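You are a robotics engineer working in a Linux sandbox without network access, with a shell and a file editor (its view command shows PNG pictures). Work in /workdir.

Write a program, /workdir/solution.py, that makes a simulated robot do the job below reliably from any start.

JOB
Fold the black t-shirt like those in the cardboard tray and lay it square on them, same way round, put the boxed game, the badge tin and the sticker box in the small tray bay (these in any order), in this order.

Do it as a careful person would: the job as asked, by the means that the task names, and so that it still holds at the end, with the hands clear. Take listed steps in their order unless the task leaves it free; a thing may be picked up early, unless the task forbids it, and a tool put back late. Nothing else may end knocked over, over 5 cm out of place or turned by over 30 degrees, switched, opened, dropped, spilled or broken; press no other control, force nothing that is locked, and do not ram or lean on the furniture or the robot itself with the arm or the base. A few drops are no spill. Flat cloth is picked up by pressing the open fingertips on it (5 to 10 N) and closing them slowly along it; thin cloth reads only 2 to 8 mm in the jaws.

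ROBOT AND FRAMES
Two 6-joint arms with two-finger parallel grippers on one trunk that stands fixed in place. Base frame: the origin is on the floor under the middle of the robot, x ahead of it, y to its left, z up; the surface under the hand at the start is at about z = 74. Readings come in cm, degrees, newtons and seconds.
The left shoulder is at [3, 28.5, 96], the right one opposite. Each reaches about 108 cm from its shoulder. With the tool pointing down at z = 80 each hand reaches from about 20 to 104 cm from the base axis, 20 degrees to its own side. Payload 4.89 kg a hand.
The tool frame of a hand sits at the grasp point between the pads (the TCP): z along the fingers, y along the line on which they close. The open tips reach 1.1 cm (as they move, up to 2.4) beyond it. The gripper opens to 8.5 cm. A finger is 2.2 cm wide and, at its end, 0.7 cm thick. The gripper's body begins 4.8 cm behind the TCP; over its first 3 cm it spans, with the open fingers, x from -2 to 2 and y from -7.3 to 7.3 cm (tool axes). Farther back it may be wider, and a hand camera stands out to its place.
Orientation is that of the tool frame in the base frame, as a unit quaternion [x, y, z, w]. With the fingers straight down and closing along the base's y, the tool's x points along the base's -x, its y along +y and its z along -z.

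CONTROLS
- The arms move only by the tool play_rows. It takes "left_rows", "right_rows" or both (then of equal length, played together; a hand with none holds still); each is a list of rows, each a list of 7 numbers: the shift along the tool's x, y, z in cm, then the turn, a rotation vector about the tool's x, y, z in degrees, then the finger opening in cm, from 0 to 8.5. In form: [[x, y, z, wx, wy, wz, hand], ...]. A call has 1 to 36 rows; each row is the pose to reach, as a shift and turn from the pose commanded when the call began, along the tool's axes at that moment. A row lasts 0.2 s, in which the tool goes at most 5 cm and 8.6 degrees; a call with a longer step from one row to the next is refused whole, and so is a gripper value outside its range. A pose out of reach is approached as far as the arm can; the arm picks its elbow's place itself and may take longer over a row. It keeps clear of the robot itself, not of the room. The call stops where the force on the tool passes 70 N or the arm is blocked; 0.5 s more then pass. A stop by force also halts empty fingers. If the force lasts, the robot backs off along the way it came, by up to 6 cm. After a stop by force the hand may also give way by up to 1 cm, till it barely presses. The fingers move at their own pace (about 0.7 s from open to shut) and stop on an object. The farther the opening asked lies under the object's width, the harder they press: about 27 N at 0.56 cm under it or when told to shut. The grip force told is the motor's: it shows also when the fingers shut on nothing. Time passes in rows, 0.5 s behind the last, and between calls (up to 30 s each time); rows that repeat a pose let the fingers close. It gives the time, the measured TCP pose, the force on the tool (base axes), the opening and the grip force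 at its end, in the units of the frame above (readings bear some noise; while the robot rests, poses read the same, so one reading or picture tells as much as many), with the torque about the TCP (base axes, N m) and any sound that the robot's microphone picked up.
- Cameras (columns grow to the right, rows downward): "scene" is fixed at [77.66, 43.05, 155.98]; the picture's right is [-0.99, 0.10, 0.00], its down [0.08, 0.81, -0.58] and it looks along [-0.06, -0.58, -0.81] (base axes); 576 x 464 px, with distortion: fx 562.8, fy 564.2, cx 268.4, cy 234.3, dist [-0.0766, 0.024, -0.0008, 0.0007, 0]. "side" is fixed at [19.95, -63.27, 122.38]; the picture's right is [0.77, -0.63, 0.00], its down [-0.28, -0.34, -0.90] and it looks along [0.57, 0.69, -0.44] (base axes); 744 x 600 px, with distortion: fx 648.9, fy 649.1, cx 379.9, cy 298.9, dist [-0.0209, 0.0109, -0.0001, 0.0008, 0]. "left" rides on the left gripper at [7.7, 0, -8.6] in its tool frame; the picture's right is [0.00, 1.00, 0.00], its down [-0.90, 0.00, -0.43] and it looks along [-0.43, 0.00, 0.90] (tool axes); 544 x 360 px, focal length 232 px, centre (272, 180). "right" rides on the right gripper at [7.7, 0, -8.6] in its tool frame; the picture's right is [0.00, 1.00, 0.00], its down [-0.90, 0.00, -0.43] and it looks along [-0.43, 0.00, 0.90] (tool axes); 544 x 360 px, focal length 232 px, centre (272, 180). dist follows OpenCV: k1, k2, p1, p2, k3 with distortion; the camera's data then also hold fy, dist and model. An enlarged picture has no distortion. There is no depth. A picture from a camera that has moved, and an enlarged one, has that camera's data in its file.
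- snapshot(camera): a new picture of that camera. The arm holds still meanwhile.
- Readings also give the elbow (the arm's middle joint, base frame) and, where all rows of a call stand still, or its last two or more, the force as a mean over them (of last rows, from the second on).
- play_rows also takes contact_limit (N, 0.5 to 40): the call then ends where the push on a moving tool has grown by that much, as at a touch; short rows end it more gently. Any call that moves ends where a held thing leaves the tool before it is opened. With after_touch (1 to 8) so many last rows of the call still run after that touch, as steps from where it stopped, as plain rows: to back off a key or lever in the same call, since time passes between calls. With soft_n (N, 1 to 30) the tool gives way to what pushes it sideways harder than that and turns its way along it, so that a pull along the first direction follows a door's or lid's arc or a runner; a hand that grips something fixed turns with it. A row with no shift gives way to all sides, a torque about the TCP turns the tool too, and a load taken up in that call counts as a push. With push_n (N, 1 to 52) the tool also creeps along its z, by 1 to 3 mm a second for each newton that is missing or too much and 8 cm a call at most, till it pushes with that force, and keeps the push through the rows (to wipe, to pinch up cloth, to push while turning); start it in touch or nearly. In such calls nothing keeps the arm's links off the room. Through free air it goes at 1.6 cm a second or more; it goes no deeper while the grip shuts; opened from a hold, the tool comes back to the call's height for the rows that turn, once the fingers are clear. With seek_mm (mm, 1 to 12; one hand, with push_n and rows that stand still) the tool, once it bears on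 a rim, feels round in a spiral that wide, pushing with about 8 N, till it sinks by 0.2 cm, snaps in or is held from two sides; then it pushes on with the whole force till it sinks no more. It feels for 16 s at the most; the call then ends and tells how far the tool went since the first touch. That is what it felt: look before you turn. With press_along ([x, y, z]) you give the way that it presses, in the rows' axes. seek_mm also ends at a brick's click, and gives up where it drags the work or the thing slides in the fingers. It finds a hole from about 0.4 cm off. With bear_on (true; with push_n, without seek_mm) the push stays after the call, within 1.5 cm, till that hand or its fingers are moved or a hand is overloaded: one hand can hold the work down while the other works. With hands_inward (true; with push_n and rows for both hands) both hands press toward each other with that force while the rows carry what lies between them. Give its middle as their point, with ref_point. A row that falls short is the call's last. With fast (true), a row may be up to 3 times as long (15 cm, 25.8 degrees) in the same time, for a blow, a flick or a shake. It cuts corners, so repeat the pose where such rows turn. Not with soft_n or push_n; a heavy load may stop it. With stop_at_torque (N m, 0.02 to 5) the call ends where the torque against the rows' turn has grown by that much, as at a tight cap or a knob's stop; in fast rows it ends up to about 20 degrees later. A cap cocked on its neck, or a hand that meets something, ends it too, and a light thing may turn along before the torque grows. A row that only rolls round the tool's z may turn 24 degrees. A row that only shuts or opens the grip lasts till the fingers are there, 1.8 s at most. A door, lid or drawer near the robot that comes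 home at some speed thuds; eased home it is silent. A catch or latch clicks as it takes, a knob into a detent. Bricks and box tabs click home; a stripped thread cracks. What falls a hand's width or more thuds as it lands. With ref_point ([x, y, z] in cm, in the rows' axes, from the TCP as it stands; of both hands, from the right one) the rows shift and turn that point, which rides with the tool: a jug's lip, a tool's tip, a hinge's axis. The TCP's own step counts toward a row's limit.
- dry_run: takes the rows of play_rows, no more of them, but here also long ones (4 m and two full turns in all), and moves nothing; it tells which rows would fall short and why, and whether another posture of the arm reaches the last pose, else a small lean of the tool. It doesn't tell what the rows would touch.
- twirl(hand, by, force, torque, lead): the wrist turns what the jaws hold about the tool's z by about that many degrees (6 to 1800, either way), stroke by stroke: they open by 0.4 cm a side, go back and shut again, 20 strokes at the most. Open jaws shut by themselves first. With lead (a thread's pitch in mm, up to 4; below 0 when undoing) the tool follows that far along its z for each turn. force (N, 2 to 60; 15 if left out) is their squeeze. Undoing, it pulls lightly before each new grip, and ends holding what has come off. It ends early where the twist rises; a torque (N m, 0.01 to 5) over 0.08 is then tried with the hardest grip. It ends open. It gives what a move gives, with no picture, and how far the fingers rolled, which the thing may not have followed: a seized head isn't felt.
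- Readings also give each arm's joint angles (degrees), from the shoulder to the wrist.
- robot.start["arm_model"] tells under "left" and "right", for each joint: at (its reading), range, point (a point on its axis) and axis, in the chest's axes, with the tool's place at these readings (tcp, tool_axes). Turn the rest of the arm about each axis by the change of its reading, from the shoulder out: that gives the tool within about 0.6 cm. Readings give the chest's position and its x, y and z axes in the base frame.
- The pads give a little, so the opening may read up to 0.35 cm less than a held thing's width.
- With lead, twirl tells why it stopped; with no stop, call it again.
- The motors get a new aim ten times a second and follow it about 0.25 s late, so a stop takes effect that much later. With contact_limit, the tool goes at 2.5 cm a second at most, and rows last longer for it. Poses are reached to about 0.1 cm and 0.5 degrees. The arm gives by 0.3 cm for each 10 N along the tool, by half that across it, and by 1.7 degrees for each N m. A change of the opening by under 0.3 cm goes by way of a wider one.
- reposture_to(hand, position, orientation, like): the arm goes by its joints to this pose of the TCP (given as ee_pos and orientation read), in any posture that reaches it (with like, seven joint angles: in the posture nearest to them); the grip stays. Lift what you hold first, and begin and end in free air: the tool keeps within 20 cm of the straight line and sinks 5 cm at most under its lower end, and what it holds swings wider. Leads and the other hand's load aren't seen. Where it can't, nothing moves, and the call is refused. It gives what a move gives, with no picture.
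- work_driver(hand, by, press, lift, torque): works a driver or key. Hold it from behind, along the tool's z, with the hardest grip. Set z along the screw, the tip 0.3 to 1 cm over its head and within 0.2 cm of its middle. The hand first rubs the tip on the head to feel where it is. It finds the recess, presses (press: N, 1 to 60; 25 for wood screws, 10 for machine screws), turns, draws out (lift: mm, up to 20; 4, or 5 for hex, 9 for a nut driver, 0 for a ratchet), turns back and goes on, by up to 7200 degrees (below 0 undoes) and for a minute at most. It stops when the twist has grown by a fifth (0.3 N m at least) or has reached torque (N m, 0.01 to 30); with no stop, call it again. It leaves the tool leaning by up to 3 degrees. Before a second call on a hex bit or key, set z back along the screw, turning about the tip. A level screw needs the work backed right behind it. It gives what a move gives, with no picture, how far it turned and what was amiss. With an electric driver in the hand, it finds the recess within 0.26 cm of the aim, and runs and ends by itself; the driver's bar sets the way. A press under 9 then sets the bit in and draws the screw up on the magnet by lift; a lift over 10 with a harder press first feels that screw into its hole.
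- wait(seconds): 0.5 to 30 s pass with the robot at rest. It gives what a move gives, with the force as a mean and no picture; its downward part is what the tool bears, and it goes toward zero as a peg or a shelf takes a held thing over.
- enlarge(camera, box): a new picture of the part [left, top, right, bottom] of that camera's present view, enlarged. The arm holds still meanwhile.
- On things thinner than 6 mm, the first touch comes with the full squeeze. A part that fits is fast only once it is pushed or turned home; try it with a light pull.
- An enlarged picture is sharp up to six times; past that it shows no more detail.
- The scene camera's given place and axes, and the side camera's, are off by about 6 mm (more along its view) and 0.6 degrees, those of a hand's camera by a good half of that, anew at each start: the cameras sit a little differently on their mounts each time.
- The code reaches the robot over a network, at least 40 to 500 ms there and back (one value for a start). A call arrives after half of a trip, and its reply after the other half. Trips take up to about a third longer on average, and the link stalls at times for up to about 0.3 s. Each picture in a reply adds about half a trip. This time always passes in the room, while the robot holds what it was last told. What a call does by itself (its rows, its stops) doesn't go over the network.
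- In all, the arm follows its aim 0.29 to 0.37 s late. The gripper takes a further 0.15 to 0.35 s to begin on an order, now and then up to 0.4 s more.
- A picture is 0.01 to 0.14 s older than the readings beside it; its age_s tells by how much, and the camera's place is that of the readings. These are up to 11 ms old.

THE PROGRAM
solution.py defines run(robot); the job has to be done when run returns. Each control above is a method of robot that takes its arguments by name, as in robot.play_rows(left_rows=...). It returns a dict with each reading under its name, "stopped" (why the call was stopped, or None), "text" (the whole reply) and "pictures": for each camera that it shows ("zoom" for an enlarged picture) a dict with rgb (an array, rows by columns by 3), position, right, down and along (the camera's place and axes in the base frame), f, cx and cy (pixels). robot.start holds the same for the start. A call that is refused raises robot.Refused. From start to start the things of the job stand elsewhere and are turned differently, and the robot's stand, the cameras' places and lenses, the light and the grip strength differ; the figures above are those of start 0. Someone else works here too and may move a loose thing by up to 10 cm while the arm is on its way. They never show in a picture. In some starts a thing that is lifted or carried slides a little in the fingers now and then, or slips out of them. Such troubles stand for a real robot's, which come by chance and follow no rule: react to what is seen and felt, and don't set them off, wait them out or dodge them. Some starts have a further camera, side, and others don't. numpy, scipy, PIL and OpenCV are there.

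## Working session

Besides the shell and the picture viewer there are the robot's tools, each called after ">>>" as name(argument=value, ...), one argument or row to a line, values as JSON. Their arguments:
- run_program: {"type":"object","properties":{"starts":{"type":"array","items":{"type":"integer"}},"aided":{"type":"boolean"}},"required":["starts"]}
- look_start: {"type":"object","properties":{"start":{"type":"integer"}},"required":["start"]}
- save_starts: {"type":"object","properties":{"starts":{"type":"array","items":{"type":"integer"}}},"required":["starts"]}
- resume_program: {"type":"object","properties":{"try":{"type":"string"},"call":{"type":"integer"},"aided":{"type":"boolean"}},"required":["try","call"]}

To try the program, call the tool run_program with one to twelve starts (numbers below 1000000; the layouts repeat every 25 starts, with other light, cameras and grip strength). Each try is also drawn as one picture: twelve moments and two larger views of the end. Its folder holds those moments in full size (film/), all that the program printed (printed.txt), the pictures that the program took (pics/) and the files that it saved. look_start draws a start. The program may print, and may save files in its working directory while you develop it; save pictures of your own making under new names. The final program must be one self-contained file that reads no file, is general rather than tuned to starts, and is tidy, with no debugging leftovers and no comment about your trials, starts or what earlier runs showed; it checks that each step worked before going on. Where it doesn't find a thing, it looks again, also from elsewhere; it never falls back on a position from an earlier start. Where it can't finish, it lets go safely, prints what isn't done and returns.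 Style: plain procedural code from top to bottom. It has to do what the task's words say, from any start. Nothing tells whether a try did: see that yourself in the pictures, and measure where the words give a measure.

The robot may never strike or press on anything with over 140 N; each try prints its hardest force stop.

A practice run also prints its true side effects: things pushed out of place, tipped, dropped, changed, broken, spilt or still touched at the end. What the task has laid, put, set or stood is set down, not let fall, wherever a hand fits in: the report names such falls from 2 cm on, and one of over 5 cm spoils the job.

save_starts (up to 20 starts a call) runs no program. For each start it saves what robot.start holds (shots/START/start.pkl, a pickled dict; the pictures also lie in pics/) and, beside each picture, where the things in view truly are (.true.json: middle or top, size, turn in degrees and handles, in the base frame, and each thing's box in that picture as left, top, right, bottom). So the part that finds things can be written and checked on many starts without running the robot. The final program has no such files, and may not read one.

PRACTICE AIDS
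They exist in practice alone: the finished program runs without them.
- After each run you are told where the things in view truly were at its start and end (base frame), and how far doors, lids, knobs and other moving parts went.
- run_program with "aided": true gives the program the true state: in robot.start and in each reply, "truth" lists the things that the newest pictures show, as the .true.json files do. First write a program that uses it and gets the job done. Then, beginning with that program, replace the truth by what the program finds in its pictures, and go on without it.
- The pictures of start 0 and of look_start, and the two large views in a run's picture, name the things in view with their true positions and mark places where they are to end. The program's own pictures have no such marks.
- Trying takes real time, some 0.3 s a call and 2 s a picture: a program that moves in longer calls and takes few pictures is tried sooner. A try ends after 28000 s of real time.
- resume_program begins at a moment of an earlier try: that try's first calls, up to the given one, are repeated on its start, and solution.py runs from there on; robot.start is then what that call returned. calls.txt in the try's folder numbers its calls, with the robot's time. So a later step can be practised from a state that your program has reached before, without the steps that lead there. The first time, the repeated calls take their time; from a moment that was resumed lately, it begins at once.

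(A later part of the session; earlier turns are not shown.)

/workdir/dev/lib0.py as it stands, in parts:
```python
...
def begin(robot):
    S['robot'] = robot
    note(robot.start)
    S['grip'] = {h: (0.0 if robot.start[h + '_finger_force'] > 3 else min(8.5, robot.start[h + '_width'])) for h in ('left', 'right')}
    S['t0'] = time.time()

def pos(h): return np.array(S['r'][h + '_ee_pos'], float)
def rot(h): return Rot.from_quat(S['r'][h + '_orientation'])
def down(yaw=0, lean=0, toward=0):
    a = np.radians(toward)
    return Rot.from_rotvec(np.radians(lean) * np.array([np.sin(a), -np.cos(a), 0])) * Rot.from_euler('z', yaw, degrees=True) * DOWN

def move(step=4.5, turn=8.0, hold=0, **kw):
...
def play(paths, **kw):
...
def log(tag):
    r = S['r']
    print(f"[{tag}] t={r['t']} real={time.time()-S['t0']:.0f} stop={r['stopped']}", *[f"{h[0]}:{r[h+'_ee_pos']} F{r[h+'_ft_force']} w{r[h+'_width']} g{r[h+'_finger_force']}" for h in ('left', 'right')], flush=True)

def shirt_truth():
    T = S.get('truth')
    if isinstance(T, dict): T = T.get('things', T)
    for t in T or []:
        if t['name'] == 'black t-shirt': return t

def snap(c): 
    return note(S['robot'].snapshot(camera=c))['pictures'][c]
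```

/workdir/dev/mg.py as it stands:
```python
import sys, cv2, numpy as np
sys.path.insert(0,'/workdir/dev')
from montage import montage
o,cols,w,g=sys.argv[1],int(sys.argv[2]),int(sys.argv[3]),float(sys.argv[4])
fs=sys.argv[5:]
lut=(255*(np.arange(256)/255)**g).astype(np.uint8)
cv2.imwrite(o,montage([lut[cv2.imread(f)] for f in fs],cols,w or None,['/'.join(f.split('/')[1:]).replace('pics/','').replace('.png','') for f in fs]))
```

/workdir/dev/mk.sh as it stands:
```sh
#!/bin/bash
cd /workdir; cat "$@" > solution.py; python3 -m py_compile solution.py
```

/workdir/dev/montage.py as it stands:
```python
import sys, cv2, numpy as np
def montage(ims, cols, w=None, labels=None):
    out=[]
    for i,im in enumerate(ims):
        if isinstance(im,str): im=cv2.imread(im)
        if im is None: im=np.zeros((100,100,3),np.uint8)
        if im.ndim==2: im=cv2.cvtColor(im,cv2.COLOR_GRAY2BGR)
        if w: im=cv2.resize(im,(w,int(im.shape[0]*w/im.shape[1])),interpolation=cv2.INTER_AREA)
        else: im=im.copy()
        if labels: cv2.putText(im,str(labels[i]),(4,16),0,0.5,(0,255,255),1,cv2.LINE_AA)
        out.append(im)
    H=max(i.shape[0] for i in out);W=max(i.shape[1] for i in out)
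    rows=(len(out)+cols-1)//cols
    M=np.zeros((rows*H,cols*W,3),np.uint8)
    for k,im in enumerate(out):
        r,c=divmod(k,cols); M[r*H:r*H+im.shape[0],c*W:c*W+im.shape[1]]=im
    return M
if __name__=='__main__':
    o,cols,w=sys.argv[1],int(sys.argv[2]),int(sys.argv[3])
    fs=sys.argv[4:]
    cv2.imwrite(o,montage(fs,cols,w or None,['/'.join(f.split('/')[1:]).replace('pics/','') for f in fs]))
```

View /workdir/view/a.png

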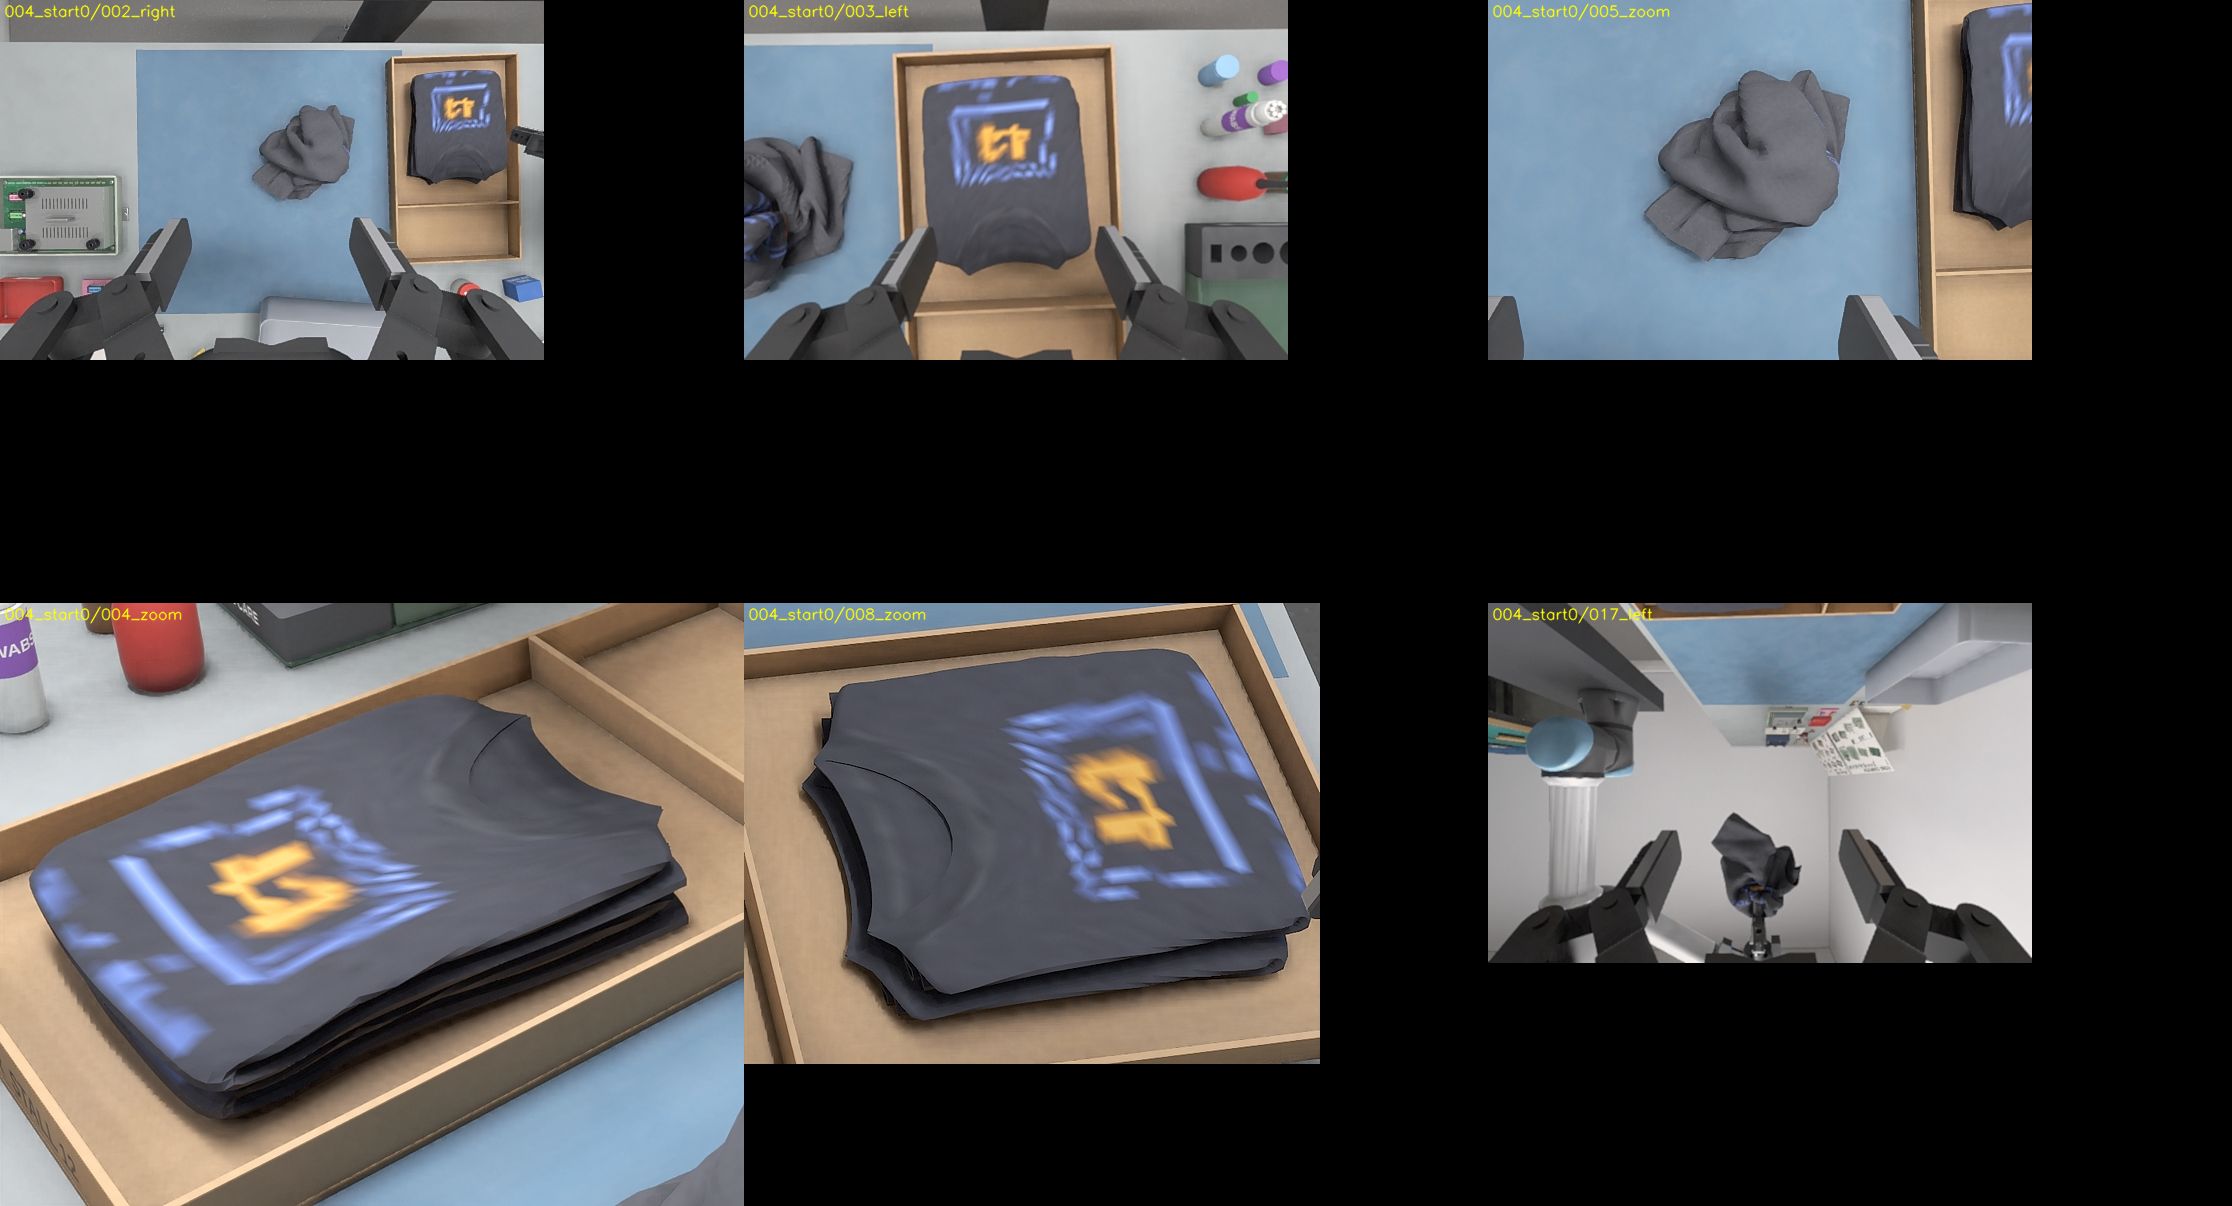

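```bash
cd /workdir; cat > dev/e2.py <<'E'
def st():
    t = shirt_truth()
    if t: print('   ', t['own_corners'], t['neck'], t['lies_open'], t['top_z'])

def pinch(hs, w0, force=6, wait=5, n=6):
    paths = {h: [(pos(h), rot(h), w0)] * wait + [(pos(h), rot(h), w0 * (1 - k / n)) for k in range(1, n + 1)] + [(pos(h), rot(h), 0)] for h in hs}
    return play(paths, push_n=force)

def run(robot):
    begin(robot)
    t = shirt_truth()
    c = np.array(t['centre'])
    a, b = sorted([np.array(p) for p in t['own_corners'][2:]], key=lambda p: p[1])
    ang = lambda v: np.degrees(np.arctan2(v[1], v[0]))
    ya, yb = ang(c - a), ang(c - b)
    move(right=([a[0], a[1], 88], down(ya), 4), left=([b[0], b[1], 88], down(yb), 4), step=10, turn=20, fast=True); log('above')
    move(right=([a[0], a[1], 77.3], down(ya), 4), left=([b[0], b[1], 77.3], down(yb), 4)); log('low')
    snap('right'); snap('left')
    pinch(['left', 'right'], 4); log('pinch')
    m = np.array([c[0], c[1] - 8, 0])
    move(right=(m + [0, -13, 124], down(90)), left=(m + [0, 13, 124], down(-90))); log('up')
    snap('side'); st()
    move(right=(m + [0, -20, 124], down(90)), left=(m + [0, 20, 124], down(-90))); log('wide')
    snap('side'); st()
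    move(right=(m + [0, -30, 124], down(90)), left=(m + [0, 30, 124], down(-90)), contact_limit=3, step=0.5); log('taut')
    snap('side'); snap('scene'); snap('left'); snap('right'); st()
E
dev/mk.sh dev/lib0.py dev/e2.py
```

```text
(no output)
```

>>> run_program(
  starts=[2,4,19,14],
  aided=true,
)

```text
start 2: the program ran to its end; ended at 21 s after 14 calls; force stops 0; side effects: club tee is still touched; picture: runs/005_start2/film.png
truly, at the start (base frame, cm): black t-shirt middle [43.2, -32.4, 77.2], its own corners (two of the hem, then the upper outer ends) [[51.1, -31.9, 74.1], [43.9, -32.9, 74.1], [38.3, -22.6, 74.1], [48.7, -40.1, 74.1]], the middle of its top edge [34.8, -30.3, 74.5], 20% lying open; boxed game middle [71.5, -13.6, 77.7], turned -75.0 degrees; small tray bay top [60.4, 5.3, 74.4], turned -85.0 degrees; badge tin middle [75.5, 7.6, 75.3], turned -64.0 degrees; sticker box middle [75.9, -0.4, 75.5], turned 46.0 degrees; care caddy middle [57.6, 32.0, 75.5], turned -90.0 degrees; care kit leaflet middle [93.9, 22.0, 87.3], turned -90.0 degrees; air blower middle [40.0, 24.5, 79.1], turned -90.0 degrees; contact fluid bottle middle [40.0, 32.0, 77.5], turned -90.0 degrees; screen spray bottle middle [40.0, 39.5, 79.0], turned -90.0 degrees; grey washing tub middle [92.5, -17.9, 78.2], turned -90.0 degrees; swab tube middle [33.0, 24.5, 77.8], turned -90.0 degrees; stall tray middle [45.5, 4.1, 75.4], turned -85.0 degrees; contact eraser middle [33.0, 32.0, 76.3], turned -90.0 degrees; key brush middle [33.0, 39.5, 77.8], turned -90.0 degrees
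truly, at the end (base frame, cm): black t-shirt middle [43.9, -53.8, 103.7], its own corners (two of the hem, then the upper outer ends) [[37.3, -56.9, 96.2], [47.2, -46.2, 82.5], [44.9, -40.4, 88.5], [42.1, -64.6, 120.2]], the middle of its top edge [39.4, -57.1, 102.6], 16% lying open; boxed game middle [71.5, -13.6, 77.7], turned -75.0 degrees; small tray bay top [60.4, 5.3, 74.4], turned -85.0 degrees; badge tin middle [75.5, 7.6, 75.3], turned -64.0 degrees; sticker box middle [75.9, -0.4, 75.5], turned 46.0 degrees
[above] t=2.9 real=3 stop=None l:[38.28, -22.81, 87.94] F[0.7, 0.2, -0.7] w3.99 g0.0 r:[48.64, -40.11, 87.95] F[0.4, 0.6, -0.3] w4.03 g0.1
[low] t=5.1 real=18 stop=None l:[38.31, -22.49, 77.29] F[-0.2, 0.2, 0.0] w3.99 g0.0 r:[48.77, -40.03, 77.33] F[0.8, 0.5, -0.2] w4.03 g0.0
[pinch] t=13.6 real=141 stop=None l:[38.28, -22.51, 76.75] F[-1.9, -0.9, 6.3] w0.62 g4.3 r:[48.91, -40.02, 76.88] F[1.2, 0.6, 7.6] w0.7 g3.2
[up] t=16.5 real=181 stop=None l:[42.67, -26.73, 119.22] F[-0.9, -0.4, -0.1] w0.53 g2.3 r:[43.32, -53.33, 123.78] F[0.1, -0.3, 0.2] w0.4 g20.1
    [[38.1, -54.7, 95.2], [43.6, -32.6, 89.2], [42.7, -26.9, 117.3], [42.5, -53.9, 120.1]] [38.4, -40.2, 105.7] 0.19 123.0
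[wide] t=17.7 real=200 stop=None l:[43.25, -20.41, 124.02] F[-0.9, -1.9, -0.5] w0.53 g2.1 r:[43.26, -60.36, 124.06] F[0.0, 0.2, -0.6] w0.4 g19.6
    [[44.3, -57.2, 94.3], [43.9, -27.4, 94.5], [43.2, -20.6, 122.2], [42.6, -60.9, 120.3]] [41.8, -41.6, 110.5] 0.16 123.3
[taut] t=20.1 real=238 stop=stopped in row 9 (left hand): the held thing left the tool; the commanded pose is now the measured one l:[43.12, -17.11, 123.99] F[0.3, 0.0, 0.6] w0.0 g16.3 r:[43.26, -63.76, 124.02] F[-0.5, -0.4, 0.1] w0.4 g20.6
    [[37.7, -55.8, 96.4], [47.0, -44.4, 83.1], [44.5, -39.2, 89.1], [42.1, -64.6, 120.2]] [39.6, -56.1, 102.9] 0.17 122.9

start 4: the program ran to its end; ended at 26 s after 14 calls; force stops 0; side effects: club tee is still touched; picture: runs/005_start4/film.png
truly, at the start (base frame, cm): black t-shirt middle [53.8, -15.6, 77.2], its own corners (two of the hem, then the upper outer ends) [[45.9, -16.1, 74.1], [53.1, -15.1, 74.1], [58.7, -25.4, 74.1], [48.3, -7.9, 74.1]], the middle of its top edge [62.2, -17.7, 74.5], 20% lying open; boxed game middle [87.3, 2.8, 77.7], turned -90.0 degrees; small tray bay top [74.4, 20.6, 74.4], turned -87.0 degrees; badge tin middle [86.3, 29.7, 75.3], turned 148.0 degrees; sticker box middle [77.9, -1.4, 75.5], turned -21.0 degrees; air blower middle [50.0, 39.5, 79.1], turned -90.0 degrees; folded black t-shirt middle [53.1, 19.1, 77.5], turned -86.0 degrees; contact fluid bottle middle [50.0, 47.0, 77.5], turned -90.0 degrees; swab tube middle [43.0, 39.5, 77.8], turned -90.0 degrees; care caddy middle [67.6, 47.0, 75.5], turned -90.0 degrees; folded black t-shirt middle [54.4, 19.8, 75.4], turned -89.0 degrees; stall tray middle [59.4, 19.9, 75.4], turned -87.0 degrees; screen spray bottle middle [50.0,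 54.5, 79.0], turned -90.0 degrees; contact eraser middle [43.0, 47.0, 76.3], turned -90.0 degrees; key brush middle [43.0, 54.5, 77.8], turned -90.0 degrees; blue cap middle [36.5, 39.5, 75.4], turned 90.0 degrees
truly, at the end (base frame, cm): black t-shirt middle [53.6, -21.4, 113.7], its own corners (two of the hem, then the upper outer ends) [[52.5, -8.0, 94.5], [52.8, -37.0, 95.9], [53.9, -45.5, 122.2], [54.5, -0.6, 120.0]], the middle of its top edge [53.9, -22.2, 112.1], 13% lying open; boxed game middle [87.3, 2.8, 77.7], turned -90.0 degrees; small tray bay top [74.4, 20.6, 74.4], turned -87.0 degrees; badge tin middle [86.3, 29.7, 75.3], turned 148.0 degrees; sticker box middle [77.9, -1.4, 75.5], turned -21.0 degrees
[above] t=3.0 real=3 stop=None l:[48.07, -7.98, 88.38] F[-0.4, 0.0, -0.5] w3.95 g0.0 r:[58.7, -25.49, 87.89] F[-1.6, -0.4, 1.1] w3.97 g0.0
[low] t=5.6 real=20 stop=None l:[48.46, -7.64, 77.18] F[-0.7, 0.4, 0.5] w3.95 g0.0 r:[58.67, -25.46, 77.36] F[0.1, -0.8, -0.1] w3.97 g0.0
[pinch] t=16.1 real=162 stop=None l:[48.46, -7.74, 76.91] F[-2.2, -2.1, 5.1] w0.74 g2.0 r:[58.78, -25.36, 76.72] F[0.9, 0.9, 6.2] w0.79 g3.1
[up] t=19.3 real=204 stop=None l:[53.59, -10.75, 123.8] F[-0.9, -0.8, -0.7] w0.35 g21.4 r:[53.84, -36.56, 123.75] F[0.2, -0.5, -0.9] w0.38 g21.7
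    [[54.0, -7.0, 93.6], [51.1, -33.5, 93.3], [53.8, -36.3, 121.9], [54.3, -9.8, 119.9]] [57.1, -25.0, 106.1] 0.17 122.8
[wide] t=21.2 real=228 stop=None l:[53.95, -3.55, 123.88] F[0.8, -0.3, -0.5] w0.35 g21.3 r:[53.99, -43.71, 123.99] F[-0.8, 0.8, -0.5] w0.38 g22.2
    [[53.0, -7.3, 93.3], [52.6, -37.2, 94.1], [53.9, -43.5, 122.1], [54.7, -2.6, 119.9]] [54.2, -22.5, 110.1] 0.15 123.0
[taut] t=24.0 real=260 stop=stopped in row 7 (left hand): the force on the tool changed by as much as was asked; the commanded pose now lies on the row's line, as far along as the tool got l:[53.79, -1.52, 124.02] F[-0.7, -3.3, -0.4] w0.35 g20.9 r:[53.88, -45.66, 124.15] F[-0.1, 3.6, -0.6] w0.38 g21.4
    [[52.5, -8.0, 94.5], [52.8, -37.0, 95.9], [53.9, -45.5, 122.2], [54.5, -0.6, 120.0]] [53.9, -22.2, 112.1] 0.13 123.2

start 19: the program ran to its end; ended at 22 s after 14 calls; force stops 0; side effects: club tee is still touched; picture: runs/005_start19/film.png
truly, at the start (base frame, cm): black t-shirt middle [48.8, -35.6, 77.2], its own corners (two of the hem, then the upper outer ends) [[40.9, -36.1, 74.1], [48.1, -35.1, 74.1], [53.7, -45.4, 74.1], [43.3, -27.9, 74.1]], the middle of its top edge [57.2, -37.7, 74.5], 20% lying open; boxed game middle [79.6, 9.6, 77.7], turned -74.0 degrees; small tray bay top [68.3, -5.4, 74.4], turned -89.0 degrees; badge tin middle [79.9, -18.9, 75.3], turned -4.0 degrees; sticker box middle [81.1, 0.7, 75.5], turned 90.0 degrees; air blower middle [45.0, 19.5, 79.1], turned -90.0 degrees; contact fluid bottle middle [45.0, 27.0, 77.5], turned -90.0 degrees; swab tube middle [38.0, 19.5, 77.8], turned -90.0 degrees; care caddy middle [62.6, 27.0, 75.5], turned -90.0 degrees; screen spray bottle middle [45.0, 34.5, 79.0], turned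 -90.0 degrees; contact eraser middle [38.0, 27.0, 76.3], turned -90.0 degrees; folded black t-shirt middle [47.0, -6.2, 77.5], turned -88.0 degrees; folded black t-shirt middle [48.0, -5.7, 75.4], turned -90.0 degrees; green nozzle cap middle [34.7, 23.3, 74.9], turned 90.0 degrees; stall tray middle [53.3, -5.7, 75.4], turned -89.0 degrees; key brush middle [38.0, 34.5, 77.8], turned -90.0 degrees
truly, at the end (base frame, cm): black t-shirt middle [48.3, -41.3, 109.7], its own corners (two of the hem, then the upper outer ends) [[47.3, -28.4, 90.1], [48.2, -56.9, 92.4], [49.2, -64.8, 118.7], [48.7, -20.1, 114.4]], the middle of its top edge [48.4, -42.3, 107.8], 13% lying open; boxed game middle [79.6, 9.6, 77.7], turned -74.0 degrees; small tray bay top [68.3, -5.4, 74.4], turned -89.0 degrees; badge tin middle [79.9, -18.9, 75.3], turned -4.0 degrees; sticker box middle [81.1, 0.7, 75.5], turned 90.0 degrees; folded black t-shirt middle [47.0, -6.2, 77.5], turned -88.0 degrees
[above] t=2.9 real=2 stop=None l:[43.56, -27.65, 87.89] F[-0.3, -0.1, -0.4] w4.05 g0.1 r:[53.7, -45.22, 87.9] F[0.2, -0.7, 0.5] w4.03 g0.0
[low] t=5.1 real=18 stop=None l:[42.97, -28.04, 77.31] F[-0.2, 1.2, -0.1] w4.05 g0.1 r:[53.59, -45.5, 77.43] F[0.2, -0.3, 0.8] w4.03 g0.0
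[pinch] t=11.8 real=120 stop=None l:[42.92, -28.18, 76.89] F[-1.1, -0.2, 6.3] w0.34 g44.9 r:[53.69, -45.52, 76.73] F[1.5, 0.7, 6.5] w0.4 g43.8
[up] t=14.6 real=157 stop=None l:[47.11, -29.96, 110.81] F[-0.8, -0.9, -0.3] w0.34 g44.8 r:[50.05, -54.55, 115.34] F[-0.4, -0.2, -0.6] w0.4 g43.5
    [[46.2, -29.1, 81.5], [48.8, -51.6, 85.3], [50.0, -54.3, 113.4], [47.9, -28.6, 106.8]] [56.0, -45.0, 97.3] 0.19 114.3
[wide] t=16.0 real=173 stop=None l:[47.39, -28.77, 112.8] F[-0.9, 0.6, 0.0] w0.34 g44.4 r:[49.86, -56.97, 117.49] F[-0.9, 0.6, -1.0] w0.4 g43.6
    [[48.0, -28.8, 83.5], [47.1, -55.0, 87.6], [49.9, -56.7, 115.6], [48.2, -27.5, 108.7]] [52.7, -45.2, 98.9] 0.18 116.4
[taut] t=21.1 real=234 stop=stopped in row 21 (right hand): the force on the tool changed by as much as was asked; the commanded pose now lies on the row's line, as far along as the tool got l:[48.0, -21.24, 118.47] F[0.3, -2.4, -0.5] w0.33 g45.2 r:[49.21, -65.07, 120.58] F[-0.1, 2.9, -0.3] w0.4 g43.1
    [[47.3, -28.4, 90.1], [48.2, -56.9, 92.4], [49.2, -64.8, 118.7], [48.7, -20.1, 114.4]] [48.4, -42.3, 107.8] 0.13 120.0

start 14: the program ran to its end; ended at 21 s after 14 calls; force stops 0; side effects: club tee is still touched; picture: runs/005_start14/film.png
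truly, at the start (base frame, cm): black t-shirt middle [43.2, -27.4, 77.2], its own corners (two of the hem, then the upper outer ends) [[51.1, -26.9, 74.1], [43.9, -27.9, 74.1], [38.3, -17.6, 74.1], [48.7, -35.1, 74.1]], the middle of its top edge [34.8, -25.3, 74.5], 20% lying open; boxed game middle [69.4, -10.8, 77.7], turned -36.0 degrees; small tray bay top [59.8, 10.1, 74.4], turned -88.0 degrees; badge tin middle [77.2, 17.0, 75.3], turned -84.0 degrees; sticker box middle [72.8, 6.4, 75.5], turned 120.0 degrees; care caddy middle [57.6, 37.0, 75.5], turned -90.0 degrees; folded black t-shirt middle [38.5, 8.9, 77.5], turned -87.0 degrees; stall tray middle [44.8, 9.6, 75.4], turned -88.0 degrees; care kit leaflet middle [93.9, 27.0, 87.3], turned -90.0 degrees; folded black t-shirt middle [39.7, 9.5, 75.4], turned -89.0 degrees; contact fluid bottle middle [40.0, 37.0, 77.5], turned -90.0 degrees; air blower middle [40.0, 29.5, 79.1], turned -90.0 degrees; screen spray bottle middle [40.0, 44.5, 79.0], turned -90.0 degrees; grey washing tub middle [87.5, -21.4, 78.2], turned -96.0 degrees
truly, at the end (base frame, cm): black t-shirt middle [43.3, -49.1, 103.0], its own corners (two of the hem, then the upper outer ends) [[48.5, -57.0, 94.5], [46.7, -42.6, 81.4], [38.9, -37.7, 87.0], [42.5, -58.3, 120.0]], the middle of its top edge [41.1, -53.5, 102.1], 18% lying open; boxed game middle [69.4, -10.8, 77.7], turned -36.0 degrees; small tray bay top [59.8, 10.1, 74.4], turned -88.0 degrees; badge tin middle [77.2, 17.0, 75.3], turned -84.0 degrees; sticker box middle [72.8, 6.4, 75.5], turned 120.0 degrees
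[above] t=2.3 real=2 stop=None l:[38.52, -17.28, 88.29] F[0.0, 0.6, 0.4] w4.09 g0.0 r:[48.74, -35.23, 87.99] F[-0.3, -0.2, 0.2] w3.97 g0.0
[low] t=3.6 real=10 stop=None l:[38.19, -17.87, 77.16] F[0.0, -0.1, 0.0] w4.09 g0.1 r:[48.7, -35.06, 77.36] F[-0.1, 0.4, 0.7] w3.97 g0.1
[pinch] t=13.2 real=141 stop=None l:[38.13, -17.96, 76.65] F[0.3, -0.7, 6.0] w0.74 g3.9 r:[48.83, -35.01, 76.92] F[1.1, 1.1, 5.2] w0.64 g3.3
[up] t=16.9 real=182 stop=None l:[43.08, -22.63, 123.43] F[-0.8, -0.4, 0.7] w0.68 g2.9 r:[43.14, -48.22, 123.96] F[0.0, -0.6, -0.6] w0.4 g19.4
    [[43.8, -50.9, 94.4], [45.2, -23.7, 93.5], [43.2, -22.6, 121.6], [42.5, -48.7, 120.2]] [40.5, -33.7, 107.0] 0.17 123.1
[wide] t=18.2 real=199 stop=None l:[43.18, -15.32, 123.93] F[0.2, -1.2, -0.2] w0.68 g2.3 r:[43.15, -55.52, 123.85] F[-0.1, 0.5, -0.6] w0.4 g20.2
    [[44.8, -51.8, 94.1], [43.4, -22.1, 94.5], [43.3, -15.3, 122.1], [42.5, -55.9, 120.1]] [42.6, -36.6, 110.4] 0.14 123.5
[taut] t=20.2 real=230 stop=stopped in row 7 (left hand): the held thing left the tool; the commanded pose is now the measured one l:[43.25, -12.64, 123.61] F[-0.1, -0.3, 0.1] w0.01 g16.1 r:[43.31, -57.95, 123.86] F[0.0, -0.1, -1.1] w0.4 g19.7
    [[47.9, -55.3, 94.4], [48.0, -39.7, 82.5], [37.5, -36.8, 87.5], [42.5, -58.3, 120.0]] [41.2, -51.8, 102.3] 0.19 122.9
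```

```bash
cd /workdir; ls runs/005_start4/pics/*.png | tr '\n' ' '; P=runs/005_start; python3 dev/mg.py view/a.png 4 480 0.7 $(ls ${P}19/pics/*.png | tail -8) $(ls ${P}14/pics/*.png | tail -8|head -4) $(ls ${P}2/pics/*.png | tail -8|head -4)
```

```text
runs/005_start4/pics/000_left.png runs/005_start4/pics/000_right.png runs/005_start4/pics/000_scene.png runs/005_start4/pics/000_side.png runs/005_start4/pics/004_right.png runs/005_start4/pics/005_left.png runs/005_start4/pics/009_side.png runs/005_start4/pics/012_side.png runs/005_start4/pics/014_side.png runs/005_start4/pics/015_scene.png runs/005_start4/pics/016_left.png runs/005_start4/pics/017_right.png 
```

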